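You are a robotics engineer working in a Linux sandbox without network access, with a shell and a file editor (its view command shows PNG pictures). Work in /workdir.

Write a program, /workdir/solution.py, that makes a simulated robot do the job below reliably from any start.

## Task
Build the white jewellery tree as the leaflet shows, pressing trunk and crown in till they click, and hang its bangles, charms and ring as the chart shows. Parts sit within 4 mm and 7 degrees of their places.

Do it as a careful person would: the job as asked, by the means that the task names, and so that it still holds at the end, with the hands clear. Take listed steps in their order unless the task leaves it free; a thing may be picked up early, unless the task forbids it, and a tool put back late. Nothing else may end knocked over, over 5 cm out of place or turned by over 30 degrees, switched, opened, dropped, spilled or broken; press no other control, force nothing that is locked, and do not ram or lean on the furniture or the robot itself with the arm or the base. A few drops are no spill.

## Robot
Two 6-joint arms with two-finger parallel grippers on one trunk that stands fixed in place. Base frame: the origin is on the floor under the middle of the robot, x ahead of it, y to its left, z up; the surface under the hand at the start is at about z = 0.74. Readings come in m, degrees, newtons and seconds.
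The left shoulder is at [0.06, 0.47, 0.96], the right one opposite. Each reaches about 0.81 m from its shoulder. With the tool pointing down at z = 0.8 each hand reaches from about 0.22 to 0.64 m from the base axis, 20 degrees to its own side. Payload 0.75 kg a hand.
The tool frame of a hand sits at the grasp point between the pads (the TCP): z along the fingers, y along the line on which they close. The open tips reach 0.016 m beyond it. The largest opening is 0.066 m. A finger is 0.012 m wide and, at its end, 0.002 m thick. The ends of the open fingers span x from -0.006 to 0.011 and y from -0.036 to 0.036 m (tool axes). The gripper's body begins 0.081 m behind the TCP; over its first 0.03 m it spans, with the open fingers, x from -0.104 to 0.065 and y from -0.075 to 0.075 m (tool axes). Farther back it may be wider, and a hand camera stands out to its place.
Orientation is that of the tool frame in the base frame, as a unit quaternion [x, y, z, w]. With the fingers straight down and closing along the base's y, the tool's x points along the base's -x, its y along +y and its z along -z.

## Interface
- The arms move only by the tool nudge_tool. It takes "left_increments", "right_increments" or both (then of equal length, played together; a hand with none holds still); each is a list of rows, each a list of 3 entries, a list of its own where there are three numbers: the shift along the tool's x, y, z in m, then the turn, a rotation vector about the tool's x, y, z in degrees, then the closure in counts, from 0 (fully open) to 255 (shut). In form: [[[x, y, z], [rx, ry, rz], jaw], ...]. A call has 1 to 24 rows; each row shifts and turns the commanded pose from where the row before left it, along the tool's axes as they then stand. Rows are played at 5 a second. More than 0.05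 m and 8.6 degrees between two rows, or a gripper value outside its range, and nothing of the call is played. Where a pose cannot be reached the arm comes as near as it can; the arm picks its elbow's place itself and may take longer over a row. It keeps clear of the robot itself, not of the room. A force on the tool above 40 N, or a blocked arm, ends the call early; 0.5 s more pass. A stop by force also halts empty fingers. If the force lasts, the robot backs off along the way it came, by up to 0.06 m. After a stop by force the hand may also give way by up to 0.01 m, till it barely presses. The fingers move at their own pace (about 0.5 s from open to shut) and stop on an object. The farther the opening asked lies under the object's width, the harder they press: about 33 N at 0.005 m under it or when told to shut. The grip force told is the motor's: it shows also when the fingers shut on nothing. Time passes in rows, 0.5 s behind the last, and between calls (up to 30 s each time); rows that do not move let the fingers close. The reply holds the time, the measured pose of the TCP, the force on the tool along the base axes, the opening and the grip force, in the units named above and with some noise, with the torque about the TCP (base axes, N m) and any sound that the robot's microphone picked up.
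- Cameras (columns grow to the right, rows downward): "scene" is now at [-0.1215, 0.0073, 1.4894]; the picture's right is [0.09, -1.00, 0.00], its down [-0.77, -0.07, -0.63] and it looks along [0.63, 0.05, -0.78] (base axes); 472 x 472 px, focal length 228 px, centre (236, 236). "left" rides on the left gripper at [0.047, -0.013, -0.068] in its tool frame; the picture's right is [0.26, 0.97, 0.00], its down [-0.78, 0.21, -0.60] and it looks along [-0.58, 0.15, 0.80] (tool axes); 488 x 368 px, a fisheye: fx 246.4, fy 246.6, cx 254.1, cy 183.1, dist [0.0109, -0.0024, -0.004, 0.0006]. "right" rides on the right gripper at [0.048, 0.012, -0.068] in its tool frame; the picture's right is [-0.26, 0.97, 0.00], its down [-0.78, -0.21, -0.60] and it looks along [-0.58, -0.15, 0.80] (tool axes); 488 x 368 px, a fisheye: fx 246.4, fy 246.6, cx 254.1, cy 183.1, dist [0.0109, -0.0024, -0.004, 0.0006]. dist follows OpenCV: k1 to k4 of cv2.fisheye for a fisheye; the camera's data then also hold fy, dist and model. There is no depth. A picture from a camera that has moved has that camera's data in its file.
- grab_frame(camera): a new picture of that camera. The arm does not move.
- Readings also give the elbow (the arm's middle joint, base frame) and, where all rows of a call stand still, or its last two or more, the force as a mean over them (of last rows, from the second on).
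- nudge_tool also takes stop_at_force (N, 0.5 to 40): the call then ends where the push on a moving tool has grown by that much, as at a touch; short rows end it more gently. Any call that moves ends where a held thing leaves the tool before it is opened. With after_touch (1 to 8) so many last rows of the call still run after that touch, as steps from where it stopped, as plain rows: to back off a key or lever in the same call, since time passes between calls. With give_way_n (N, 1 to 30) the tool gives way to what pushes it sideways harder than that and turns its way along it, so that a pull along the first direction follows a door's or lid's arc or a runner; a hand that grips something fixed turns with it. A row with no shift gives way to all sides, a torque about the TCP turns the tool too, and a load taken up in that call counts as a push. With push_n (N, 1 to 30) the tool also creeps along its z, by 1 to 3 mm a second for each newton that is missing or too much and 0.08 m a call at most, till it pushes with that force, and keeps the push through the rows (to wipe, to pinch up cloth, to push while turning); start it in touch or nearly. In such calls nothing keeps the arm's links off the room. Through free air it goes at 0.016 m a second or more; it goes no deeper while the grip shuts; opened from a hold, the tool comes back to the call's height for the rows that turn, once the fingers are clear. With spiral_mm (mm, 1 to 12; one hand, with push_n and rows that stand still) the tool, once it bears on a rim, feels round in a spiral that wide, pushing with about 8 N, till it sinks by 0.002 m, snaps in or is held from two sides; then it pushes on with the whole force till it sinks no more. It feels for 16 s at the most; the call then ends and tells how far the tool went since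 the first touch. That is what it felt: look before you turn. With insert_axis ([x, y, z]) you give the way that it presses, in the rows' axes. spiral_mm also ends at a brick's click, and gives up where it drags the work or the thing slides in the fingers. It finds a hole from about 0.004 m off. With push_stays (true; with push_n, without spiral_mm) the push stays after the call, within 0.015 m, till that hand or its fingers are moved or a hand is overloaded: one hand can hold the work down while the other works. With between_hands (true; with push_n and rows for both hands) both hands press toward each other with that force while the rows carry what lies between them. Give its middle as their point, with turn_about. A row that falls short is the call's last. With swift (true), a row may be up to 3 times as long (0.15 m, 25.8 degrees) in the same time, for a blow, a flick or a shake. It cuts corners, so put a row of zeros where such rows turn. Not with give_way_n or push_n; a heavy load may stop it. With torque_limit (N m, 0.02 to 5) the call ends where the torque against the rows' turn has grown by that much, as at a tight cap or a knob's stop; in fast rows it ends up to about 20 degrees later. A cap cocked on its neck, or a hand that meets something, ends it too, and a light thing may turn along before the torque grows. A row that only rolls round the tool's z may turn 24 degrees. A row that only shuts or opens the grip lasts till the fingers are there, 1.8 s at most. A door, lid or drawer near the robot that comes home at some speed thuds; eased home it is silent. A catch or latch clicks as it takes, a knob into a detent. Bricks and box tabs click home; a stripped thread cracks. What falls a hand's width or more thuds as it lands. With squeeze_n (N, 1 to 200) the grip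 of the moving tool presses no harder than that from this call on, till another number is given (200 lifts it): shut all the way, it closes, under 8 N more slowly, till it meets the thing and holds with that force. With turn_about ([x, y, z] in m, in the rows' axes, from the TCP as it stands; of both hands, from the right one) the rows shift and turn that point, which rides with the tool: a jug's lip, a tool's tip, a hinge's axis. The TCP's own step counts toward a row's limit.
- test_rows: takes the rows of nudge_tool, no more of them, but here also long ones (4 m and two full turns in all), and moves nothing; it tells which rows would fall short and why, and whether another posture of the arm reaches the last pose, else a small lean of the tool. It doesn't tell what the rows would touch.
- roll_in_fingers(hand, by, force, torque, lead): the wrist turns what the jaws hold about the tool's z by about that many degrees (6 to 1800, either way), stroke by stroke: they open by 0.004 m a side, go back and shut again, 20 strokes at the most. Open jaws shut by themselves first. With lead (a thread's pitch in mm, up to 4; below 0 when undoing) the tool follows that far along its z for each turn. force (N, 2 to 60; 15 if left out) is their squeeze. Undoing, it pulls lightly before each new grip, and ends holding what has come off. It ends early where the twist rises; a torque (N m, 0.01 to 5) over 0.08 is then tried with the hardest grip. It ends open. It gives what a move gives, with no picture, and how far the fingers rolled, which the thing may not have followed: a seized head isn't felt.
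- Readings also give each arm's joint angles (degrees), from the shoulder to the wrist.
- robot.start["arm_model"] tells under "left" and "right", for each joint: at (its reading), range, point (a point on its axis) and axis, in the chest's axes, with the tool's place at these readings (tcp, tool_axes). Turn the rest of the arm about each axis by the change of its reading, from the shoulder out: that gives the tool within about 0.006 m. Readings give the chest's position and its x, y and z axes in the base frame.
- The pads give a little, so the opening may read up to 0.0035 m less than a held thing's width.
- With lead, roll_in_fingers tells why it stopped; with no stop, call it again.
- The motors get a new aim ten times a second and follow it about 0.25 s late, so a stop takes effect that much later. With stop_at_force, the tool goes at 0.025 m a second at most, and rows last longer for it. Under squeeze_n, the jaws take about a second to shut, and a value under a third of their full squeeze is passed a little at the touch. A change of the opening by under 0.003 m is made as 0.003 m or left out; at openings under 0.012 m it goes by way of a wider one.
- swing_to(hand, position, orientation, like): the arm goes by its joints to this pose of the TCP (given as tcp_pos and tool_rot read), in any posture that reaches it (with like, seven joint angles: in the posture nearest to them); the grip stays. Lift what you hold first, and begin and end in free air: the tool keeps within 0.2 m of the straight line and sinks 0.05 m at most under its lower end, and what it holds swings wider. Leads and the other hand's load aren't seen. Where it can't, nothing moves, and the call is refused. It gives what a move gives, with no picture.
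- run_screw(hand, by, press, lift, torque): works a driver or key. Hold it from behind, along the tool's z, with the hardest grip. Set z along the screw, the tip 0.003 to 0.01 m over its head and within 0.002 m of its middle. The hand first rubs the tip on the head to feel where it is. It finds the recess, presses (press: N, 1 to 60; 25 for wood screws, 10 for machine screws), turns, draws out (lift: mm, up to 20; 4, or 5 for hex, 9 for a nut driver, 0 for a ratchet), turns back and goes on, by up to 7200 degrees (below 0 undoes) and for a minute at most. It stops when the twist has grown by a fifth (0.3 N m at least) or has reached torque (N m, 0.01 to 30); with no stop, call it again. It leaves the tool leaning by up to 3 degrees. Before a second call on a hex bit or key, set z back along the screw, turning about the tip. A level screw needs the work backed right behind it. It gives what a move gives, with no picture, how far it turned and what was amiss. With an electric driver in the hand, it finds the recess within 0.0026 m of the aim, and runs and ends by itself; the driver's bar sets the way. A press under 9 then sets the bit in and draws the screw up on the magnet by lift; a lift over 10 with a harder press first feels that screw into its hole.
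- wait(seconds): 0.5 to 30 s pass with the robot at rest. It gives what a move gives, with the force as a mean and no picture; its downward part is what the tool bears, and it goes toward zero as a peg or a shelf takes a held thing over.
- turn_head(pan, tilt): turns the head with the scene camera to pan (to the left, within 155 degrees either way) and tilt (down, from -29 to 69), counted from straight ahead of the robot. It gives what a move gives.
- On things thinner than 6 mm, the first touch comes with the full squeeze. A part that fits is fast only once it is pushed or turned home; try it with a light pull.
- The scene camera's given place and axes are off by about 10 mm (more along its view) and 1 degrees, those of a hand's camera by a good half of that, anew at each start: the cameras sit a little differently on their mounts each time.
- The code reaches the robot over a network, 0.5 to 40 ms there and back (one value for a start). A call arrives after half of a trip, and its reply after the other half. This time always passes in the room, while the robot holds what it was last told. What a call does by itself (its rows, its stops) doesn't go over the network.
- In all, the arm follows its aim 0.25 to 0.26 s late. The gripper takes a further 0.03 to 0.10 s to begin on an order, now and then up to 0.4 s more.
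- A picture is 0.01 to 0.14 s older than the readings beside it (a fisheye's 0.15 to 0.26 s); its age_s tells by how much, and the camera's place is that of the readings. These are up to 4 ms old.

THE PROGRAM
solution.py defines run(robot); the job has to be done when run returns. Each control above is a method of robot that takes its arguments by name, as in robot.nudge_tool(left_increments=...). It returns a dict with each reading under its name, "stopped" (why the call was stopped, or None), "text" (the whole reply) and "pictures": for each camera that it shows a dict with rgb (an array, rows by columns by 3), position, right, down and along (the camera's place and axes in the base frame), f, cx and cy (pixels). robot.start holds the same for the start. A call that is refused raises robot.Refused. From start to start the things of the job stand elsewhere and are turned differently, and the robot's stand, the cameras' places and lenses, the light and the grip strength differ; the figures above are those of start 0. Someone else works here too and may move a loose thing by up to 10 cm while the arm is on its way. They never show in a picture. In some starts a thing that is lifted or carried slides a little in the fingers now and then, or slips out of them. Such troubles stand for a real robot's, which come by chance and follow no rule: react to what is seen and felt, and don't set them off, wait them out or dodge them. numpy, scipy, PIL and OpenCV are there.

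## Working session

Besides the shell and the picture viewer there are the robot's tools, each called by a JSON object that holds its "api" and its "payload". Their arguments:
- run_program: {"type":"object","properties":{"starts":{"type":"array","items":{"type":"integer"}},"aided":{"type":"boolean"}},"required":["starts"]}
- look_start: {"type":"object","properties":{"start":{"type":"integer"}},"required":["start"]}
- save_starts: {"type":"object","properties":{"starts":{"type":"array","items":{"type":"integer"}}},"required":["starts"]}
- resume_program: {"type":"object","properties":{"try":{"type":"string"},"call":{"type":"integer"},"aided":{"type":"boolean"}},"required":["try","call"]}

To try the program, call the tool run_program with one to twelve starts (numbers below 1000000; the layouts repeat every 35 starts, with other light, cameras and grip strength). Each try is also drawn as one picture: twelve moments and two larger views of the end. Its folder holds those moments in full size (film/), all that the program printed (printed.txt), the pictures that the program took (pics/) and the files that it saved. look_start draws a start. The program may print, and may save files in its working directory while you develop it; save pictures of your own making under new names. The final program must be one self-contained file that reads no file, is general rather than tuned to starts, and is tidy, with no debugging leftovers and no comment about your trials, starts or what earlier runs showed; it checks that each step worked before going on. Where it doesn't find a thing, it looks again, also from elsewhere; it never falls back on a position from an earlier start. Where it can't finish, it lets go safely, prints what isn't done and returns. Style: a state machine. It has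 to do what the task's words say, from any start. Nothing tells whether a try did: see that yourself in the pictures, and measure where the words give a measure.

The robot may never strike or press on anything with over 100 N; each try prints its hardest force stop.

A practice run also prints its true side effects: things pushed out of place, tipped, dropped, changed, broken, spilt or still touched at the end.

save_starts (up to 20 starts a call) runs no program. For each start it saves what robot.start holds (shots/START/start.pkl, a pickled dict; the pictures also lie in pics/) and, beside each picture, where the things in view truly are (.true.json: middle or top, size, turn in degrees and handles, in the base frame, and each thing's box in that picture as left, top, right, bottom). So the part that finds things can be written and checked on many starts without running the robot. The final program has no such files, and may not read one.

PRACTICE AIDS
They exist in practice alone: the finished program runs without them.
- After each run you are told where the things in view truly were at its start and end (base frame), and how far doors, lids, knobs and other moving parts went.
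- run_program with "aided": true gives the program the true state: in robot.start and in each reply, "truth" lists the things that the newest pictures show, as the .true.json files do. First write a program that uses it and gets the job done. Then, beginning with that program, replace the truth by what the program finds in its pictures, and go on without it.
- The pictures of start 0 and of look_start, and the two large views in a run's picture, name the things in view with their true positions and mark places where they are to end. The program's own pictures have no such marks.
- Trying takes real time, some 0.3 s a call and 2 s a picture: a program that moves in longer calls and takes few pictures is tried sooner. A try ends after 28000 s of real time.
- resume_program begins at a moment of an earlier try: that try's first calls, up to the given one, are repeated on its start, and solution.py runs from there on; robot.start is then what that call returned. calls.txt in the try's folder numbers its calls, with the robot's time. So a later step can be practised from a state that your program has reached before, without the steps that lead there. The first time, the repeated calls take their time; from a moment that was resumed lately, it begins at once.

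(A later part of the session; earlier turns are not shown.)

```bash
cd /workdir; cat src/vision.py
```

```text
# ---------------------------------------------------------------- pictures

HUES = {GOLD: (41, 9, 0.5), RED: (353, 9, 0.55), ORANGE: (18, 7, 0.62), YELLOW: (46, 9, 0.58),
        GREEN: (130, 22, 0.35), TEAL: (176, 14, 0.4), BLUE: (214, 12, 0.52), PURPLE: (316, 22, 0.3)}


def likeness(rgb, material):
    """How much white-balanced colours look like a material (0 to 1)."""
    if material == ANY:
        return np.ones(rgb.shape[:-1], np.float32)
    r, g, b = np.moveaxis(rgb + 6, -1, 0)
    value = (r + g + b) / 3 - 6
    if material == LIGHT:
        return ramp(value, 85, 120)
    if material in HUES:
        hue, spread, least = HUES[material]
        hsv = cv2.cvtColor(np.float32(rgb + 2).reshape(-1, 1, 3), cv2.COLOR_RGB2HSV).reshape(rgb.shape)
        return (ramp(np.abs((hsv[..., 0] - hue + 180) % 360 - 180), 1.6 * spread, 0.8 * spread)
                * ramp(hsv[..., 1], least - 0.1, least + 0.05) * ramp(hsv[..., 2], 15, 35))
    warmth, plain = np.log(r / b), ramp(np.abs(np.log(g * g / (r * b))), 0.3, 0.15)
    if material == WOOD:
        return plain * ramp(warmth, 0.12, 0.3)
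    if material == SILVER:
        return plain * ramp(warmth, 0.5, 0.3) * ramp(warmth, -0.25, -0.1)
    return plain * ramp(warmth, 0.30, 0.17) * ramp(warmth, -0.2, -0.08) * ramp(value, 35, 60)


def sample_image(image, uv):
    shape = uv.shape[:-1]
    flat = uv.reshape(-1, 2).astype(np.float32)
    width = 512
    padded = np.zeros((len(flat) // width + 1) * width * 2, np.float32).reshape(-1, 2)
    padded[:len(flat)] = flat
    got = cv2.remap(image, padded.reshape(-1, width, 2), None, cv2.INTER_LINEAR,
                    borderMode=cv2.BORDER_REPLICATE)
    return got.reshape((-1,) + image.shape[2:])[:len(flat)].reshape(shape + image.shape[2:])


class View:
    """One picture, its lens and the frame of its camera."""

    def __init__(self, picture, node=None, balance=(1, 1, 1)):
        self.raw = np.asarray(picture["rgb"], np.uint8)
        self.focal = np.array([picture["f"], picture.get("fy", picture["f"])], float)
        self.centre = np.array([picture["cx"], picture["cy"]], float) - 0.5
        self.dist = np.array(picture["dist"], float) if picture.get("model") == "fisheye" else None
        self.told = pose(picture["position"], frame(picture["along"], picture["right"]))
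        self.node = node or Node(self.told)
        self.size = np.array(self.raw.shape[1::-1])
        self.clear = np.zeros(self.raw.shape[:2], np.uint8)
        self.clear[2:-2, 2:-2] = 1
        if self.dist is not None:
            v, u = np.indices(self.clear.shape)
            self.clear[np.hypot(u - self.centre[0], v - self.centre[1]) > 1.02 * self.focal[0]] = 0
        self.depth = 9 * np.float32(self.clear)
        self.set_balance(balance)

    def set_balance(self, balance):
        self.balance = balance
        self.rgb = cv2.GaussianBlur(np.float32(self.raw), (0, 0), 0.6) * np.float32(balance)
        self._oriented = {}

    @property
    def eye(self):
        return self.node.T[:3, 3]

    def cover(self, corners):
        """Note that the convex hull of some points of the robot blocks the view."""
        local = apply(inv(self.node.T), corners)
        a, b = np.triu_indices(len(local), 1)
        s = np.linspace(0, 1, 9)[:, None, None]
        local = (local[a] + s * (local[b] - local[a])).reshape(-1, 3)
        local = local[local[:, 2] > 0.1 * norm(local, axis=1)]
        if len(local) > 2:
            rim = unit(local[cv2.convexHull(np.float32(local[:, :2] / local[:, 2:]), returnPoints=False)[:, 0]])
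            rim = np.swapaxes(rim + s * (np.roll(rim, -1, 0) - rim), 0, 1).reshape(-1, 3)
            mask, polygon = np.zeros_like(self.clear), [np.int32(np.rint(self.pixels(rim)))]
            cv2.polylines(cv2.fillPoly(mask, polygon, 1), polygon, True, 1, 5)
            self.depth[mask > 0] = np.minimum(self.depth[mask > 0], np.median(norm(local, axis=1)) - 0.03)

    def pixels(self, local):
        """Picture places of points given in the camera's frame."""
        if self.dist is None:
            return local[..., :2] / np.maximum(local[..., 2:], 1e-3) * self.focal + self.centre
        r = np.hypot(local[..., 0], local[..., 1]) + 1e-12
        a = np.arctan2(r, local[..., 2])
        s, k = np.minimum(a * a, 1.7), self.dist
        bent = a * (1 + s * (k[0] + s * (k[1] + s * (k[2] + s * k[3]))))
        return local[..., :2] * (bent / r)[..., None] * self.focal + self.centre

    def project(self, points):
        return self.pixels(apply(inv(self.node.T), points))

    def cells(self, uv):
        """Row and column indices of picture places, held within the picture."""
        at = np.clip(np.rint(uv), 0, self.size - 1).astype(np.intp)
        return at[..., 1], at[..., 0]

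    def shows(self, uv, distance):
        """Whether the view is free of the robot at these places, as far as a distance."""
        return self.depth[self.cells(uv)] > distance

    def sees(self, points, farthest):
        distance = norm(points - self.eye, axis=-1)
        return self.shows(self.project(points), distance) & (distance < farthest)

    def oriented(self, blur):
        """Nearness to an edge (0 to 255), for each of eight directions of its normal."""
        if blur not in self._oriented:
            level = np.log(self.rgb + 25)
            gx, gy = cv2.Sobel(level, -1, 1, 0) / 8, cv2.Sobel(level, -1, 0, 1) / 8
            maps = []
            for turn in np.arange(8) * np.pi / 8:
                c, s = np.float32(np.cos(turn)), np.float32(np.sin(turn))
                across, along = gx * c + gy * s, gy * c - gx * s
                e = np.maximum(np.sqrt(dot(across, across)) - 1.5 * np.sqrt(dot(along, along)) - 0.01, 0)
                e = e / (e + 0.08) * (self.depth > 0.1)
                if blur > 1:
                    e = cv2.dilate(e, np.ones((3, 3), np.uint8), iterations=int(blur) // 2)
                maps.append(cv2.GaussianBlur(e, (0, 0), 0.6 * blur))
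            self._oriented[blur] = np.uint8(255 * np.array(maps) + 0.5)
        return self._oriented[blur]


class Outline:
    """The samples of one body's outline that one view should show."""

    def __init__(self, view, body, occluders):
        self.view, self.body = view, body
        camera = view.node.T
        relative = inv(camera) @ body.T
        rows, R = body.shape.samples, relative[:3, :3].T
        centre, tangent, radius = apply(relative, rows[:, 0:3]), rows[:, 3:6] @ R, rows[:, 12]
        aside = cross(tangent, centre)
        reach = norm(aside, axis=1) + 1e-9
        aside /= reach[:, None]
        sine = np.clip(np.abs(radius) / reach, 0, 0.9)
        point = (centre + aside * (radius * np.sqrt(1 - sine ** 2))[:, None]
                 + cross(tangent, aside) * (np.abs(radius) * sine)[:, None])
        out = rows[:, 6:9] @ R + aside * np.sign(radius)[:, None]
        uv, distance = view.pixels(point), norm(point, axis=1)
        facing = dot(rows[:, 9:12] @ R, point) / distance
        keep = (view.shows(uv, distance) & (point[:, 2] > 0.005) & (sine < 0.8)
                & np.where(rows[:, 15], facing * dot(out, point) < 0, facing <= -0.1 * norm(rows[:, 9:12], axis=1)))
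        if keep.any():
            keep[keep] = ~hidden(camera[:3, 3], apply(camera, point[keep]), occluders)
        rows, point, tangent, out = rows[keep], point[keep], tangent[keep], out[keep]
        self.index, self.uv, self.distance = np.flatnonzero(keep), uv[keep], distance[keep]
        self.points = apply(camera, point)
        slope = (view.pixels(point[:, None] + 1e-6 * np.eye(3)) - self.uv[:, None]) / 1e-6
        run = np.einsum("ni,nij->nj", tangent, slope)
        self.normal = unit(run[:, ::-1] * [1, -1])
        self.normal *= np.where(np.einsum("ni,nij,nj->n", out, slope, self.normal) < 0, -1, 1)[:, None]
        self.gradient = np.einsum("nij,nj->ni", slope, self.normal) @ camera[:3, :3].T
        self.weight = np.minimum(norm(run, axis=1) * rows[:, 13] / 5, 1)
        self.material = rows[:, 14].astype(int)

    def find_edges(self, reach, most=4):
        """Offsets (px) and merits of the likeliest edges along each sample's normal."""
        view, steps = self.view, np.arange(-reach - 1.5, reach + 1.6, 0.5)
        line = self.uv[:, None] + steps[:, None] * self.normal[:, None]
        beside = (self.normal[:, ::-1] * [1, -1])[:, None]
        colour = sample_image(view.rgb, np.array([line - beside, line, line + beside])).mean(0)
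        change = norm(colour[:, 2:] - colour[:, :-2], axis=2)
        before, here, after = change[:, :-2], change[:, 1:-1], change[:, 2:]
        contrast = np.maximum(here - 1.5, 0) / (colour[:, 2:-2].mean(2) + 25)
        inside, fitting = colour[:, np.maximum(np.arange(len(steps) - 4) - 1, 0)], np.zeros_like(here)
        for material in np.unique(self.material):
            fitting[self.material == material] = likeness(inside[self.material == material], material)
        peak = (here >= before) & (here > after) & view.shows(line[:, 2:-2], self.distance[:, None])
        merit = peak * contrast ** 2 / (contrast ** 2 + 0.07 ** 2) * (0.15 + 0.85 * fitting)
        place = steps[2:-2] + 0.25 * (before - after) / np.minimum(before - 2 * here + after, -1e-6)
        best = np.argsort(-merit, axis=1)[:, :most]
        self.merit = np.take_along_axis(merit, best, 1)
        self.offset = np.clip(np.take_along_axis(place, best, 1), -reach - 2, reach + 2)
        return self

    def slopes(self, node):
        """How the samples move along their normals as the node moves in its own axes."""
        sign = (node in self.body.lineage()) - (node in self.view.node.lineage())
        if not sign:
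            return np.zeros((len(self.uv), 6))
        T = node.T
        return sign * np.hstack([self.gradient @ T[:3, :3],
                                 cross(self.points - T[:3, 3], self.gradient) @ T[:3, :3]])

    def support(self, within=1.0):
        """For each sample, how well an edge bears it out (0 to 1)."""
        return (self.merit * np.exp(-0.5 * (self.offset / within) ** 2)).max(1)


def assign(offset, merit, moved, spread):
    """Soft choice among each sample's edges: the offset aimed at and the trust in it."""
    share = merit * np.exp(-0.5 * ((offset - moved[:, None]) / spread) ** 2)
    total = share.sum(1)
    return (share * offset).sum(1) / (total + 1e-9), total / (total + 0.15)


def fit(pairs, free, occluders, reaches, start=None, noise=0.7):
    """Move the free nodes till the outlines of (view, body) pairs lie on edges.

    Each node's pose and covariance at the call are its prior; the first may start a
    step away from there. Gives the outlines at the end and the nodes' joint covariance.
    """
    priors = [inv(node.local if node.expected is None else inv(node.parent.T) @ node.expected) for node in free]
    if start is not None:
        free[0].local = free[0].local @ untwist(start)
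    stiffness = np.zeros((6 * len(free),) * 2)
    for k, node in enumerate(free):
        stiffness[6 * k:6 * k + 6, 6 * k:6 * k + 6] = np.linalg.inv(node.cov)
    outlines, normal = [], stiffness
    for reach in reaches:
        outlines = [o.find_edges(reach) for o in (Outline(v, b, occluders) for v, b in pairs) if len(o.uv)]
        if not outlines:
            break
        J = np.vstack([np.hstack([o.slopes(node) for node in free]) for o in outlines])
        offset, merit = np.vstack([o.offset for o in outlines]), np.vstack([o.merit for o in outlines])
        weight = np.concatenate([o.weight for o in outlines])
        pull = stiffness @ np.concatenate([twist(p @ node.local) for p, node in zip(priors, free)])
        step = np.zeros(6 * len(free))
        for spread in np.geomspace(reach / 2, max(0.5, reach / 6), 8):
            aim, trust = assign(offset, merit, J @ step, spread)
            w = weight * trust / max(noise, 0.7 * spread) ** 2
            normal = (J.T * w) @ J + stiffness
            step = np.linalg.solve(normal, J.T @ (w * aim) - pull)
        for k, node in enumerate(free):
            node.local = node.local @ untwist(step[6 * k:])
        for o, moved in zip(outlines, np.split(J @ step, np.cumsum([len(o.uv) for o in outlines]))):
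            o.offset -= moved[:, None]
            o.uv = o.uv + moved[:, None] * o.normal
    return outlines, np.linalg.inv(normal)


def agreement(outlines, body=None, view=None):
    """The share of the outlines that edges bear out, and their weight."""
    chosen = [o for o in outlines if body in (None, o.body) and view in (None, o.view)]
    total = sum(o.weight.sum() for o in chosen)
    return sum((o.weight * o.support()).sum() for o in chosen) / (total + 1e-6), total


def direction_bins(normal):
    return np.rint(np.arctan2(normal[..., 1], normal[..., 0]) * 8 / np.pi).astype(np.intp) % 8


def search(outlines, node, steps, blur):
    """Edge scores of the outlines for each of many small steps of one node."""
    score = np.zeros(len(steps))
    for o in outlines:
        sign = (node in o.body.lineage()) - (node in o.view.node.lineage())
        if not sign or not len(o.uv):
            continue
        every = max(1, len(o.uv) // 150)
        local = apply(inv(node.T), o.points[::every])
        moved = local + sign * (steps[:, None, :3] + cross(steps[:, None, 3:], local[None]))
        cells = o.view.cells(o.view.pixels(apply(inv(o.view.node.T) @ node.T, moved)))
        score += every * o.view.oriented(blur)[(direction_bins(o.normal[::every]),) + cells] @ o.weight[::every]
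    return score
```

```bash
cd /workdir; cat src/plan.py
```

```text
# ---------------------------------------------------------- choosing grasps

JAW_SLACK, STANDOFF, LIFT, HANDOVER_COST = 0.012, 0.05, 0.04 * EZ, 8.0


def room_cost(room, least):
    return np.where(room > least, 2.5 * ramp(room, least + 0.005, least) + 0.7 * ramp(room, 0.02, 0), np.inf)


def lever_cost(grasps, pressed=False):
    """Dislike of holding a part far from its peg, which would make the peg jam."""
    pinch = apply_each(grasps["T"], PINCH[None])[:, 0]
    lever = norm(pinch[:, :2], axis=1) * (1 + pressed)
    return (lever / 0.016) ** 2 + 20 * ramp(lever, 0.038, 0.07) + pinch[:, 2] / 0.1


def present_grasp(arm):
    return np.array([(inv(arm.held.local), arm.opening + 0.002, 0, 0, 0)], GRASP)


def by_width(measure, poses, widths):
    """Apply a measure of room to poses in groups of the same jaw opening."""
    room = np.zeros(len(poses))
    for width in np.unique(widths):
        room[widths == width] = measure(poses[widths == width], width)
    return room


class Planner:
    """Finds the cheapest chain of grasps that takes one part from where it is to its place."""

    ALOFT = pose([0, 0, 2.0])

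    def __init__(self, scene, part, shunned=(), lenience=0.0):
        self.scene, self.part, self.shunned, self.lenience, self.known = scene, part, shunned, lenience, {}

    def grasps(self):
        """The part's grasps, and for one that is not held, more around those that have the most room."""
        grasps = [self.fitting(self.part.grasps(self.part.T[2, :3]))]
        for arm in self.scene.arms if not any(arm.held for arm in self.scene.arms) else ():
            grasps.append(self.roomiest(arm, self.fitting(jiggled(self.roomiest(arm, grasps[0], 30), 30)), 12))
        return np.concatenate(grasps)

    def fitting(self, grasps):
        """Those of some grasps for which the part's own shape leaves room."""
        own = Space(self.scene.arms[0], self.part.shape.beads + [0, 0, 2.0, 0], [])
        grasps = grasps[by_width(own.hand_room, self.ALOFT @ grasps["T"], grasps["width"]) > -0.0015]
        room = np.min([by_width(own.hand_room, backed(self.ALOFT @ grasps["T"], back), grasps["width"] + JAW_SLACK)
                       for back in (0, 0.025)], 0)
        grasps["cost"] += 2 * ramp(room, 0.0055, 0.002)
        for T in self.shunned:
            grasps["cost"] += 4 * ramp(norm(grasps["T"][:, :3, 2] - T[:3, 2], axis=1), 0.5, 0.1)
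        return grasps[room > 0.002]

    def roomiest(self, arm, grasps, count):
        tools = self.part.T @ grasps["T"]
        reach = arm.solve(tools)[1].max(1)
        grasps, tools, reach = (each[reach > -0.03] for each in (grasps, tools, reach))
        room = by_width(self.scene.space(arm, self.part, alone=True).hand_room, tools, grasps["width"] + JAW_SLACK)
        return grasps[np.argsort(0.0004 * grasps["cost"] - np.minimum(room, 0.2 * reach))[:count]]

    def rate(self, arm, grasps, forms, dislikes, shifts, least):
        """Costs of holding the part in the best of some equivalent poses and shifting it from there.

        Gives, for each grasp, the cost, the part's pose and the joints at the first shift,
        where the hand also has to come or go along its fingers.
        """
        tools, least = (forms[:, None] @ grasps["T"]).reshape(-1, 4, 4), least - self.lenience
        widths = np.tile(grasps["width"], len(forms)) + JAW_SLACK
        keys = np.c_[tools[:, :3].reshape(-1, 12), widths] @ np.sqrt(np.arange(2.5, 15))
        _, first, spread = np.unique(keys.round(7), return_index=True, return_inverse=True)
        tools, widths = tools[first], widths[first]
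        stops = [shifted(tools, shift) for shift in shifts]
        stops += [backed(stops[0], back) for back in (STANDOFF / 2, STANDOFF)]
        q, room = arm.solve(np.array(stops))
        cost = (posture_cost(q, room).max(0) + 0.3 * norm((q[0] - arm.q) * LEVERS, axis=2)
                + np.where(np.abs(q - q[0]).max((0, 3)) < rad(45), 0, np.inf))
        q, cost = q[:, np.arange(len(tools)), cost.argmin(1)], cost.min(1)
        space, room = self.scene.space(arm, self.part, alone=True), np.where(np.isfinite(cost), 1.0, -1.0)
        for joints in q:
            alive = np.flatnonzero(room > least)
            room[alive] = np.minimum(room[alive], by_width(space.room, joints[alive], widths[alive]))
        cost = (cost + room_cost(room, least))[spread].reshape(len(forms), -1) + np.c_[dislikes]
        form = cost.argmin(0)
        return cost.min(0), forms[form], q[0][spread].reshape(len(forms), -1, 6)[form, np.arange(len(grasps))]

    def lifts(self):
        """The shifts that take the part into the air: up, out from under things, or off the branch on which it hangs."""
        part = self.part
        for other in self.scene.parts:
            if not (part.peg or other.peg) and other.homeward and other.support.placed:
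                offset = (part.T - other.goal)[:3, 3] @ other.support.T[:3, :3]
                if norm(other.way[1:] - offset, axis=1).min() < 7 * other.slack:
                    ahead = other.way[norm(other.way, axis=1) > norm(offset)]
                    return list((ahead[::-1] - offset) @ other.support.T[:3, :3].T)
        ways = [[LIFT]] + [[0.007 * EZ, 0.009 * EZ + aside, LIFT + aside] for aside in np.kron([[0.015], [0.035]], compass(12))]
        space, beads, steps = self.scene.space(self.scene.arms[0], part, alone=True), part.beads, np.linspace(0.25, 1, 4)[:, None]
        paths = [np.vstack([a + steps * (b - a) for a, b in itertools.pairwise([0 * LIFT] + way)]) for way in ways]
        costs = [ramp(space.around(path[path[:, 2] > 0.006, None] + beads[:, :3], beads[:, 3]), 0.003, -0.006).max()
                 + 3 * norm(path[-1, :2]) for path in paths]
        return ways[0 if part.stands or part.parent else np.argmin(costs)]

    def shut_in_by(self, piece):
        """Whether a piece, once in its place, would leave the part only a few of its ways to be picked up."""
        counts, kept = [], (piece.parent, piece.local)
        for piece.parent, piece.local in (kept, piece.home):
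            counts.append(sum(np.isfinite(self.picking(arm)[0]).sum() for arm in self.scene.arms))
        piece.parent, piece.local = kept
        return counts[1] < min(0.8 * counts[0], 40)

    def divert(self):
        """Bind the part for the handiest free stopover; says whether there is one."""
        scene, part, options = self.scene, self.part, []
        space, beads = scene.space(scene.arms[0], part, alone=True), part.shape.beads
        beads, holds = beads[beads[:, 2] >= 0], []
        for arm in scene.arms:
            if arm.held is part:
                holds.append((arm, present_grasp(arm), 0))
            elif not arm.other.held:
                cost = self.picking(arm)[0] + self.grasps["cost"]
                best = varied(self.grasps, cost, 12)
                holds += [(arm, self.grasps[best], cost[best])] * bool(best)
        part.support = scene.tray
        for part.seat, dislike in part.stopovers():
            if (space.around(apply(part.goal, beads[:, :3]) + 0.012 * EZ, beads[:, 3]) > 0.008
                    and norm(space.beads[:, :3] - part.goal[:3, 3], axis=1).min() > 0.03):
                costs = [(cost + self.placing(arm, grasps)[0]).min() for arm, grasps, cost in holds]
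                crowding = np.mean(space.from_solids(part.goal[:3, 3] + np.kron([[0.025], [0.045]], compass(12)) + 0.004 * EZ) < 0.003)
                options.append((min(costs + [20]) + dislike + 8 * crowding + 10 * part.seat[0, 3] + 5 * abs(part.seat[1, 3]), part.seat))
        part.support, part.seat = (scene.tray, min(options, key=lambda option: option[0])[1]) if options else part.home
        self.known = {}
        return bool(options)

    def picking(self, arm):
        cost, _, q = self.rate(arm, self.grasps, self.part.T[None], [0], [0 * LIFT] + self.lifts(), 0.0008)
        return cost + self.part.stands * lever_cost(self.grasps), q

    def placing(self, arm, grasps):
        part = self.part
        turns, dislikes = part.endings()
        cost, form, q = self.rate(arm, grasps, part.goal @ turns, dislikes, part.way[::-1] @ part.support.T[:3, :3].T, 0.003)
        camera_above = (form @ grasps["T"])[:, 2, 0]
        return cost + bool(part.peg) * (lever_cost(grasps, part.clicks) + 0.5 + 0.5 * camera_above), form, q

    def onward(self, arm, depth):
        """For each grasp of an arm, the cost of getting the part to its place by so many handovers."""
        if (arm, depth) not in self.known:
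            if depth:
                cost, later = np.full(len(self.grasps), np.inf), self.onward(arm.other, depth - 1)
                for k in varied(self.grasps, later, 5):
                    mixed = self.grasps["cost"] + random.uniform(0, 3, len(cost))
                    cost = np.minimum(cost, self.beside(arm.other, self.grasps[k], mixed) + later[k] + HANDOVER_COST)
            else:
                cost = self.placing(arm, self.grasps)[0] + self.grasps["cost"]
            self.known[arm, depth] = cost
        return self.known[arm, depth]

    def beside(self, giver, grasp, cost, most=250):
        """Costs of the other hand's grasps, with the room that the giver's grasp leaves them."""
        beads = np.vstack([giver.gripper.beads(grasp["width"] + slack) for slack in (0, JAW_SLACK)])
        space = Space(giver.other, np.c_[apply(self.ALOFT @ grasp["T"], beads[:, :3]), beads[:, 3]], [])
        best, total = np.argsort(cost)[:min(most, np.isfinite(cost).sum())], np.full(len(cost), np.inf)
        room = by_width(space.hand_room, self.ALOFT @ self.grasps["T"][best], self.grasps["width"][best] + JAW_SLACK)
        total[best] = cost[best] + room_cost(room, max(0.008 - self.lenience, 0.005))
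        return total

    def meeting(self, giver, given, taken):
        """The cost of a place in the air where both hands can hold the part, and their joints there."""
        count, arms = 4000, (giver, giver.other)
        middle = self.scene.tray.T[0, 3]
        poses = random_poses(count, [middle - 0.17, -0.2, 0.86], [middle, 0.2, 1.08])
        cost, joints = 6 * (poses[:, 2, 3] - 0.86), []
        for arm, grasp in zip(arms, (given, taken)):
            q, room = arm.solve(np.array([backed(poses @ grasp["T"], back) for back in (0, STANDOFF)]))
            each = (posture_cost(q, room).max(0) + 0.5 * norm((q[0] - arm.q) * LEVERS, axis=2)
                    + np.where(np.abs(q[1] - q[0]).max(2) < rad(40), 0, np.inf))
            joints.append(q[:, np.arange(count), each.argmin(1)])
            cost += each.min(1)
        best = np.argsort(cost)[:min(150, np.isfinite(cost).sum())]
        for arm, q in zip(arms, joints):
            space = self.scene.space(arm, self.part, alone=True)
            for stop in q:
                best = best[space.room(stop[best], 0.04) > 0.02]
        beads = self.part.shape.beads
        best = best[space.around(apply_each(poses[best], beads[:, :3]), beads[:, 3]) > 0.02] if len(best) else best
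        return (cost[best[0]], joints[0][0, best[0]], joints[1][0, best[0]]) if len(best) else (np.inf, None, None)

    def resting_place(self, arm):
        """Joints that hold the part, as flat as can be, a lift's height over a free place on the mat, or None."""
        tools = self.scene.tray.T @ random_poses(6000, mm(-130, -330, 0), mm(100, 330, 0))
        hand, load = arm.gripper.beads(arm.opening + JAW_SLACK), self.scene.space(arm).load
        beads = np.vstack([hand[::4], load[::2]])
        tools[:, 2, 3] = TABLE + MAT_TOP / 1e3 + 0.004 + LIFT[2] - (tools[:, 2, :3] @ beads[:, :3].T - beads[:, 3]).min(1)
        q, room = arm.solve(np.array([tools, shifted(tools, -LIFT)]))
        cost = (posture_cost(q, room).max(0) + 200 * apply_each(tools, load[None, :, :3].mean(1))[..., 2]).ravel()
        q = q[0].reshape(-1, 6)[np.argsort(cost)[:min(300, np.isfinite(cost).sum())]]
        return next(iter(q[self.scene.space(arm).room(q) > 0.028]), None)

    def passing(self, giver, grasp, depths=(1, 2, 3)):
        """The cost of going on by handovers, the other hand's grasp and both arms' joints."""
        best = np.inf, None, None
        for depth in depths:
            if depth * HANDOVER_COST + 4 < best[0]:
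                cost = self.beside(giver, grasp, self.onward(giver.other, depth - 1)) + HANDOVER_COST
                for k in varied(self.grasps, cost, 4):
                    if cost[k] + 2 < best[0]:
                        extra, *joints = self.meeting(giver, grasp, self.grasps[k])
                        best = min(best, (cost[k] + extra, self.grasps[k], joints), key=lambda plan: plan[0])
        return best

    def first_grasp(self):
        """The arm, grasp and joints with which to pick the part up, or None."""
        picks = {arm: self.picking(arm) for arm in self.scene.arms}
        least, choice = np.inf, None
        for depth, arm in itertools.product(range(4), picks):
            cost, q = picks[arm]
            if cost.min() + depth * HANDOVER_COST + 4 * bool(depth) >= least:
                continue
            cost = cost + (self.grasps["cost"] if depth else self.onward(arm, 0))
            later = self.onward(arm.other, depth - 1) + HANDOVER_COST + 2 if depth else np.zeros(1)
            choices = varied(self.grasps, cost, 8 if depth else 1)
            if depth == 1:
                choices += [self.beside(arm.other, self.grasps[k], cost).argmin() for k in varied(self.grasps, later, 5)]
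            for k in choices:
                if cost[k] + later.min() < least:
                    total = cost[k] + (self.passing(arm, self.grasps[k], [depth])[0] if depth else 0)
                    if total < least:
                        least, choice = total, (arm, self.grasps[k], q[k])
                        dev.cost = round(float(least), 1), depth
        return choice


def varied(grasps, cost, count):
    """Indices of the cheapest grasps that differ well from one another."""
    cost, chosen = cost.copy(), []
    marks = np.c_[grasps["T"][:, :3, 2], (grasps["T"][:, :3, 3] + 0.008 * grasps["T"][:, :3, 2]) / 0.02]
    while len(chosen) < count and np.isfinite(cost).any():
        chosen.append(cost.argmin())
        cost += 4 * ramp(norm(marks - marks[chosen[-1]], axis=1), 1.2, 0.3)
        cost[chosen[-1]] = np.inf
    return chosen
```

```bash
cd /workdir; cat src/parts.py
```

```text
# ------------------------------------------------------ the kit (sizes in mm)

TABLE = 0.74

# Length, radius, turn of the arms, half sides of the peg and of the socket; long to short.
TRUNKS = ((89.8, 11.0, 24, (4.3, 5.9), (4.12, 5.63)),
          (75.3, 10.27, -26, (3.7, 5.3), (3.59, 4.91)),
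          (60.0, 9.5, 22, (3.2, 4.7), (3.06, 4.26)))
CUP_REACH, CUP_DROP, CROWN_TURN, PEG = 38, 15.5, -31, 14.5
# Each bough's stem, and how far out its dip lies; all boughs are alike from their dips on.
BOUGHS = ((((0, 11.7, 23.1), (0, 31.9, 27.9), (0, 55.6, 29.3)), 79.5),
          (((0, 11.1, 22.4), (0, 24.5, 27.6), (0, 38.1, 29.7)), 61.1),
          (((0, 6.9, 18.0), (0, 18.5, 28.0), (0, 22.4, 29.4)), 45.3))
DIP_HEIGHT = 26.2
BOUGH_END = ((0, -14.4, 0), (0, 14.4, 0), (0, 28.0, 9.1), (-1.8, 36.5, 17.0), (-2.0, 42.7, 24.0), (-1.3, 49.5, 33.0))
TWIGS = (((0.8, 26.1, 7.1), (5.8, 43.4, 9.0), (7.2, 50.6, 12.2)),
         ((-1.2, -53.7, 3.2), (-2.5, -48.7, 11.7), (-4.5, -46.4, 25.5)))
CROWN_ARM = ((0, 31.7), (10.4, 48.1), (18.3, 56.7), (29.7, 64.5), (39.9, 61.9), (56.8, 62.2), (68.5, 71.1), (76.6, 81.0))
CROWN_TWIG = ((2.3, -0.6, 72.7), (-8.7, 4.8, 89.2), (-11.7, 6.7, 99.3))
HEART = ((3.1, -16.4), (9.4, -16.5), (14.0, -19.5), (15.0, -24.7), (12.9, -29.4), (0, -42.0))
SQUARE = ((6.2, -16.8), (13.3, -16.8), (13.3, -43.2), (0, -43.2))
# Place and half side of the wooden holders for the trunks, the crown and the spur.
HOLDERS = ((-115, 130, 15.7), (-115, 20, 15.0), (-115, -85, 14.6), (-105, -205, 14.0), (125, 160, 14.0))
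HOLDER_TOP, MAT_TOP = 26.2, 11
FOOT_PLACE = (55.3, 0, 32.6)
# Width and height of the leaflet and of the chart, and the way that they lean.
SIGNS, SIGN_UP = ((421, 299), (241, 181)), unit([0.5, 0, 0.866])


def tray_shape():
    shape = Shape(WOOD, 5)
    shape.box(0, 0, 160, 370, 0, MAT_TOP)
    shape.outline((0, 0, MAT_TOP), 152.9, 363.0, outward=-1)
    for x, y, half in HOLDERS:
        shape.block(x, y, half, half, MAT_TOP, HOLDER_TOP)
    shape.block(2.6, 215.3, 130.6, 13.0, MAT_TOP, 26.5)
    shape.block(28.4, -267, 33.6, 65.8, MAT_TOP, 22.2)
    shape.block(120.4, -267, 33.4, 65.8, MAT_TOP, 22.0)
    shape.block(-61.8, -322.6, 21.3, 31.2, MAT_TOP, 32.5)
    return shape


def surroundings_shape():
    """The walls, and the stretch of the table where other things stand."""
    shape = Shape()
    shape.box(0, -900, 1500, 190, -700, 1500)
    shape.box(560, 0, 190, 1500, -700, 1500)
    shape.box(80, 850, 300, 400, 0, 70)
    return shape


def stand_shape():
    shape = Shape()
    shape.box(-125, 0, 305, 800, 0, 845)
    shape.box(-200, 0, 200, 250, 0, 1700)
    return shape


def sign_shape(width, height):
    shape = Shape(WHITE, 6)
    back, _, top = rise = height * SIGN_UP
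    for side in (1, -1):
        shape.line(side * width / 2 * EY, side * width / 2 * EY + rise, side * EY)
        shape.line((side > 0) * rise - width / 2 * EY, (side > 0) * rise + width / 2 * EY, side * SIGN_UP)
    for s in np.arange(6) / 6:
        shape.box((1 + s) * back / 2 + 10, 0, (1 - s) * back / 2 + 10, width / 2 + 5, s * top, (s + 1 / 6) * top)
    return shape


def foot_shape():
    shape = Shape(WHITE, 3)
    shape.block(-15, 0, 60.3, 102.7, -22, 0, sides=False)
    shape.outline((0, 0, 0), 4.78, 6.41, outward=-1)
    shape.outline((-55, 0, 0), 3.65, 3.65, outward=-1)
    return shape


def trunk_shape(length, radius, turn, peg, socket):
    shape = Shape()
    shape.drum(0, length, radius, radius - 0.38)
    shape.outline((0, 0, length), *socket, outward=-1)
    shape.peg(*peg, PEG)
    for side in (1, -1):
        out = side * rot(EZ * rad(turn))[:, 1]
        cup, bend = CUP_REACH * out + (length - CUP_DROP) * EZ, 24.5 * out + (length - 43.3) * EZ
        shape.rod(cup, cup - 19 * EZ, 8.1, flat_ends=True)
        shape.rod(cup - 19 * EZ, cup - 24.2 * EZ, 8.1, 4.9)
        shape.circle(cup, 8.1, EZ)
        shape.outline(cup, 3.55, 3.55, turn, -1)
        shape.rod((length - 51.5) * EZ, bend, 4.92)
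        shape.rod(bend, cup - 21.3 * EZ, 4.92)
    return shape


def crown_shape():
    shape = Shape()
    shape.rod((0, 0, 0), (0, 0, 31.7), 8.65, 8.37, flat_ends=True)
    shape.circle(np.zeros(3), 8.65)
    shape.ball((0, 0, 31.7), 8.37)
    shape.limb(np.outer((31.7, 60, 85, 108.5), EZ), 4.02, 3.6, 2.63, 2.53)
    shape.peg(2.9, 4.1, PEG)
    for turn in (CROWN_TURN, CROWN_TURN + 180):
        side = yawed((0, 0, 0), turn)
        shape.limb(apply(side, np.insert(CROWN_ARM, 0, 0, axis=1)), 3.95, 2.57, 2.03)
        shape.limb(apply(side, CROWN_TWIG), 1.77)
    return shape


def bough_shape(spine, twigs):
    shape = Shape()
    shape.rod((0, 0, 0), spine[0], 7.75, 7.12, flat_ends=True)
    shape.circle(np.zeros(3), 7.75)
    shape.ball(spine[0], 7.12)
    shape.peg(3.27, 3.27, PEG)
    shape.limb(spine, 6.0, 3.93, 3.8, 3.45, 2.95, 3.14, 2.87, 2.69, 2.25, 2.46)
    for twig in twigs:
        shape.limb(twig, 1.62, 1.82)
    return shape


def spur_shape():
    shape = Shape()
    shape.drum(0, 7.3, 11.5, 11.5)
    shape.beads = np.zeros((0, 4))
    shape.fill(7.7 * compass(12) + 3.65 * EZ, 4.1)
    shape.limb(np.outer((7.3, 30, 43.3), EZ), 6.93, 6.25, 3.7)
    shape.peg(3.27, 3.27, PEG)
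    return shape


def band_shape(colour, *size):
    shape = Shape(colour)
    shape.band(*size)
    return shape


def charm_shape(metal, plate):
    shape = band_shape(metal, 15.7, 13.8, 3.6)
    shape.box(0, -25, 10, 7, -2, 2)
    outline = np.array(plate + tuple((-x, y) for x, y in plate[-2::-1]))
    for a, b in itertools.pairwise(np.insert(outline, 2, 0, axis=1)):
        shape.fill(0.88 * np.linspace(a, b, 2 + int(norm(b - a) / 5))[1:] - 3.5 * EY, 2.2)
        for face in (EZ, -EZ):
            shape.line(a + 2.2 * face, b + 2.2 * face, unit(cross(EZ, b - a)), face, ANY, rim=True)
    shape.fill(grid((-5, 0, 5), (-23, -28, -33), [0]), 2.2)
    return shape


# ------------------------------------------------------------------- grasps

# The tool's pose in the part's frame, and the middle and the axis of the stretch that is pinched.
GRASP = np.dtype([("T", float, (4, 4)), ("width", float), ("cost", float), ("centre", float, 3), ("axis", float, 3)])


def pinches(centre, closing, toward, tilts, width, cost, depths=(8, 4)):
    """Tool poses that close along a direction on a place (mm), tilted about that direction."""
    tilt, side, depth = grid(rad(tilts), (1, -1), depths).T[..., None]
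    y, z = side * closing, np.cos(tilt) * toward + np.sin(tilt) * cross(closing, toward)
    x = cross(y, z)
    grasps = np.zeros(len(x), GRASP)
    place = np.divide(centre, 1e3) - PAD_MIDDLE * x - (FINGER_TIP - depth / 1e3) * z
    grasps["T"][:, :3], grasps["T"][:, 3, 3] = np.stack([x, y, z, place], -1), 1
    grasps["width"], grasps["cost"] = width / 1e3, cost + 1.5 * (depth[:, 0] != depths[0])
    grasps["centre"] = np.divide(centre, 1e3)
    return grasps


def round_pinches(centre, axis, up, width, cost, depths=(8, 4), step=15):
    """Grasps across a round stretch, from all sides; some of them close exactly level."""
    level = unit(cross(axis, up + [0, 2e-3, 3e-3]))
    tilts = [tilt for tilt in np.arange(-165, 166, step) if abs(tilt) >= 15]
    grasps = np.concatenate([pinches(centre, rot(axis * turn) @ level, -axis, tilts, width, cost, depths)
                             for turn in rad(np.arange(0, 180, step))])
    grasps["axis"] = axis
    return grasps


def jiggled(grasps, count):
    """Many grasps near each given one: tilted a little, and turned about and shifted along a round stretch."""
    grasps = np.repeat(grasps, count)
    T, (tilt, turn, shift) = grasps["T"], random.uniform(-1, 1, (3, len(grasps), 1))
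    R = (Rotation.from_rotvec(rad(8) * turn * grasps["axis"]) * Rotation.from_rotvec(rad(9) * tilt * T[:, :3, 1])).as_matrix()
    T[:, :3] = R @ shifted(T, -grasps["centre"])[:, :3]
    T[:, :3, 3] += grasps["centre"] + 0.003 * shift * grasps["axis"]
    return grasps


def rim_pinches(radius, width, cost, depths):
    """Grasps on both faces of a ring's rim."""
    return np.concatenate([pinches(radius * out, EZ, -out, (-40, -20, 0, 20, 40), width, cost, depths)
                           for out in compass(24)])


def wall_pinches(radius, wall, cost):
    """Grasps on the inside and outside of a band's wall."""
    return np.concatenate([pinches(radius * out + 2 * end, out, -end, (-45, -20, 0, 20, 45), wall, cost, (5,))
                           for out in compass(24) for end in (EZ, -EZ)])


def turns_about_z(count, overturned=False):
    turns = [yawed((0, 0, 0), 360 * k / count) for k in range(count)]
    return np.array(turns + [T @ pose(R=rot(np.pi * EX)) for T in turns] * overturned)


def mm(*values):
    return np.array(values, float) / 1e3


def mat_places(height):
    return [pose(place / 1e3) for place in grid((-130, -60), range(-270, 140, 40), [MAT_TOP + height])]


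class Part(Node):
    """A loose part: how it may be gripped, where the kit keeps it and where it has to go.

    The seat is its pose on its support, at home or at a stopover on the tray; the way is the
    list of offsets from there (in the support's axes) through which it is brought in.
    """

    symmetries, skews, skew_cost = turns_about_z(1), (0,), 0
    peg, has_catch, hides_turn, slack, least_share = 0.0, False, False, 0.001, 0.3

    def __init__(self, name, shape, slot, support, seat, way):
        super().__init__(np.eye(4), shape)
        self.name, self.slot, self.way = name, slot, np.array(way)
        self.support, self.seat = self.home = support, seat
        self.found = self.placed = False
        self.times_given_up = 0

    @property
    def goal(self):
        return self.support.T @ self.seat

    @property
    def homeward(self):
        return self.support is self.home[0]

    @property
    def clicks(self):
        return self.has_catch and self.homeward

    def stopovers(self):
        """Poses on the tray in which it can wait for its turn, and the dislike of each."""
        return [(self.slot, 0)] * bool(self.peg)

    def endings(self):
        """The turns against its seat in which the part may be left, and the dislike of each."""
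        turns = np.array([pose(R=rot(rad(skew) * EY)) @ self.symmetries for skew in self.skews])
        return turns.reshape(-1, 4, 4), np.repeat(np.square(self.skews) * self.skew_cost, len(self.symmetries))

    @property
    def stands(self):
        """Whether its peg points down, as it does in a socket."""
        return bool(self.peg and self.T[2, 2] > 0.99)

    def presume_in_slot(self, tray):
        """Place the part where the kit keeps it; says whether the kit has such a place."""
        if self.slot is not None:
            self.doubt(1, 2).parent, self.local = tray, self.slot
        return self.slot is not None

    def sits(self):
        """Whether it was seen in its place."""
        distance, angle = gap(self.T, self.nearest_turn(self.goal))
        return distance < 0.0035 and (angle < 6 or self.hides_turn) if self.peg else distance < 0.012

    def nearest_turn(self, T):
        """The one of the equivalent forms of a pose that is nearest to the part's own."""
        forms = T @ self.symmetries
        return forms[np.einsum("nij,ij->n", forms[:, :3, :3], self.T[:3, :3]).argmax()]


class Trunk(Part):
    symmetries = turns_about_z(2)
    peg, has_catch = PEG / 1e3, True

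    def __init__(self, name, size, support, height):
        self.length, self.radius, self.turn = TRUNKS[size][:3]
        super().__init__(name, trunk_shape(*TRUNKS[size]), pose(mm(*HOLDERS[size][:2], HOLDER_TOP)),
                         support, pose(mm(0, 0, height)), [mm(0, 0, 26), mm(0, 0, 0)])

    def grasps(self, up):
        out = CUP_REACH * rot(EZ * rad(self.turn))[:, 1]
        return np.concatenate([round_pinches(z * EZ, EZ, up, 2 * self.radius, 0) for z in np.linspace(14, self.length - 9, 4)]
                              + [round_pinches(z * EZ, EZ, up, 2 * self.radius, 3, (4,)) for z in (4, self.length - 4)]
                              + [round_pinches(side * out + (self.length - CUP_DROP - 8) * EZ, EZ, up, 16.2, 2, (4,))
                                 for side in (1, -1)])


class Crown(Part):
    symmetries = turns_about_z(2)
    peg, has_catch = PEG / 1e3, True

    def __init__(self, support):
        super().__init__("crown", crown_shape(), pose(mm(*HOLDERS[3][:2], HOLDER_TOP)),
                         support, pose(mm(0, 0, support.length)), [mm(0, 0, 26), mm(0, 0, 0)])

    def grasps(self, up):
        out = rot(EZ * rad(CROWN_TURN))[:, 1]
        return np.concatenate([round_pinches(z * EZ, EZ, up, width, cost)
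                               for z, width, cost in ((13, 16.8, 0), (23, 16.8, 0), (60, 7, 3))]
                              + [round_pinches(r * out + 62 * EZ, out, up, 5.5, 5) for r in (-48, 48)])


class Bough(Part):
    peg = PEG / 1e3

    def __init__(self, name, size, rank, support, side):
        stem, reach = BOUGHS[size]
        self.dip = np.array([0, reach, DIP_HEIGHT])
        self.spine = np.vstack([12 * EZ, stem, self.dip + BOUGH_END])
        cup = yawed(mm(0, 0, support.length - CUP_DROP), support.turn + 90 * (1 + SIDE[side]))
        super().__init__(name, bough_shape(self.spine, [self.dip + twig for twig in TWIGS[:2 - size]]),
                         pose(mm(-115.4 + 47.2 * rank, 215.8, 27.6), rot(-rad(3.3) * EX)),
                         support, cup @ pose(mm(0, CUP_REACH, 0)), [mm(0, 0, 24), mm(0, 0, 0)])

    def grasps(self, up):
        grasps = [round_pinches(9 * EZ, EZ, up, 14.8, 0, (6, 3), step=7.5)]
        for y, width, cost, step in ((11, 8, 1, 7.5), (18, 7.6, 1, 15), (25, 7.4, 1, 15), (33, 7.0, 1, 15),
                                     (self.dip[1] - 7, 6.2, 1, 15), (self.dip[1] + 7, 6.2, 1, 15), (self.dip[1] + 39, 5, 2, 15)):
            a, b = np.transpose([np.interp([y - 2, y + 2], self.spine[:, 1], values) for values in self.spine.T])
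            grasps.append(round_pinches((a + b) / 2, unit(b - a), up, width, cost, (5,), step))
        return np.concatenate(grasps)


class Spur(Part):
    symmetries = turns_about_z(4)
    peg, hides_turn = PEG / 1e3, True

    def __init__(self, foot):
        super().__init__("spur", spur_shape(), pose(mm(*HOLDERS[4][:2], HOLDER_TOP)),
                         foot, pose(mm(-55, 0, 0)), [mm(0, 0, 24), mm(0, 0, 0)])

    def grasps(self, up):
        return np.concatenate([round_pinches(z * EZ, EZ, up, width, cost)
                               for z, width, cost in ((4, 23, 3), (18, 13.4, 1), (23, 13, 0), (29, 12.5, 0), (37, 10, 2))])

    def stopovers(self):
        return [(pose(mm(x, y, HOLDER_TOP)), 0) for x, y, _ in HOLDERS] + [(T, 8) for T in mat_places(PEG)]


class Ring(Part):
    symmetries = turns_about_z(24, overturned=True)

    def __init__(self, spur):
        super().__init__("green ring", band_shape(GREEN, 12.2, 9.25, 9.2), None, spur, pose(mm(0, 0, 12.3)),
                         [mm(0, 0, 52), mm(0, 0, 28), mm(0, 0, 5)])

    def grasps(self, up):
        return np.concatenate([round_pinches(z * EZ, EZ, up, 25, 0, (6, 4)) for z in (-4, 0, 4)]
                              + [rim_pinches(11, 10, 2, (4,))])

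    def stopovers(self):
        return [(T, 0) for T in mat_places(4.6)]


class Bangle(Part):
    symmetries, skews, skew_cost = turns_about_z(24, overturned=True), (0, -15, 15, -30, 30), 0.015
    slack, least_share = 0.004, 0.19

    def __init__(self, name, colour, slot, bough):
        upright = rot(np.pi / 2 * EX)
        super().__init__(name, band_shape(colour, 32.26, 29.54, 11.1), pose(mm(*slot, 43), upright),
                         bough, pose((bough.dip - 26.3 * EZ) / 1e3, upright),
                         [mm(2, 76, 49), mm(2, 44, 47), mm(0, 0, 20), mm(0, 0, 3)])

    def grasps(self, up):
        return np.concatenate([rim_pinches(31, 12, 0, (6,)), wall_pinches(31, 3.2, 1.5)])


class Charm(Part):
    symmetries = np.array([np.eye(4), pose(R=rot(np.pi * EY))])
    skews, skew_cost, slack = (0, -15, 15, -30, 30, -45, 45), 0.005, 0.002

    def __init__(self, name, metal, plate, slot, crown, side):
        arm, upright = yawed((0, 0, 0), CROWN_TURN + 90 * (1 + SIDE[side])), rot(np.pi / 2 * EX)
        super().__init__(name, charm_shape(metal, plate), pose(mm(*slot, 54.5), upright),
                         crown, arm @ pose(mm(0, 48.5, 51), upright),
                         apply(arm, [mm(0, 44, 31), mm(0, 27, 28), mm(0, 13, 15), mm(0, 0, 8), mm(0, 0, 2)]))

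    def grasps(self, up):
        return np.concatenate([rim_pinches(14.7, 4.4, 0.5, (4,)),
                               pinches((0, -30, 0), EZ, EY, range(-120, 121, 15), 4.4, 0, (3,))]
                              + [pinches((0, -25, 0), EX, face, (-6, 0, 6), 29, 5, (0.9,)) for face in (EZ, -EZ)])


def kit(foot):
    """All the parts in the leaflet's order, each bound for its place on the chart."""
    sizes, trunks = ("long", "medium", "short"), []
    for size, word in enumerate(sizes):
        trunks.append(Trunk(word + " trunk", size, *((trunks[-1], trunks[-1].length) if trunks else (foot, 0))))
    crown, spur = Crown(trunks[-1]), Spur(foot)
    boughs = {(word, side): Bough(f"{word} {side} bough", size, 2 * size + k, trunks[size], side)
              for size, word in enumerate(sizes) for k, side in enumerate(("right", "left"))}
    bangles = [Bangle(name + " bangle", colour, slot, boughs[place]) for name, colour, slot, place in (
        ("teal", TEAL, (120, -267), ("long", "left")), ("purple", PURPLE, (120, -215), ("long", "right")),
        ("yellow", YELLOW, (28, -215), ("medium", "left")), ("red", RED, (120, -319), ("medium", "right")),
        ("orange", ORANGE, (28, -319), ("short", "left")), ("blue", BLUE, (28, -267), ("short", "right")))]
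    charms = [Charm("square charm", SILVER, SQUARE, (-62, -345), crown, "left"),
              Charm("heart charm", GOLD, HEART, (-62, -300), crown, "right")]
    return trunks + [crown] + list(boughs.values()) + [spur, Ring(spur)] + bangles + charms
```

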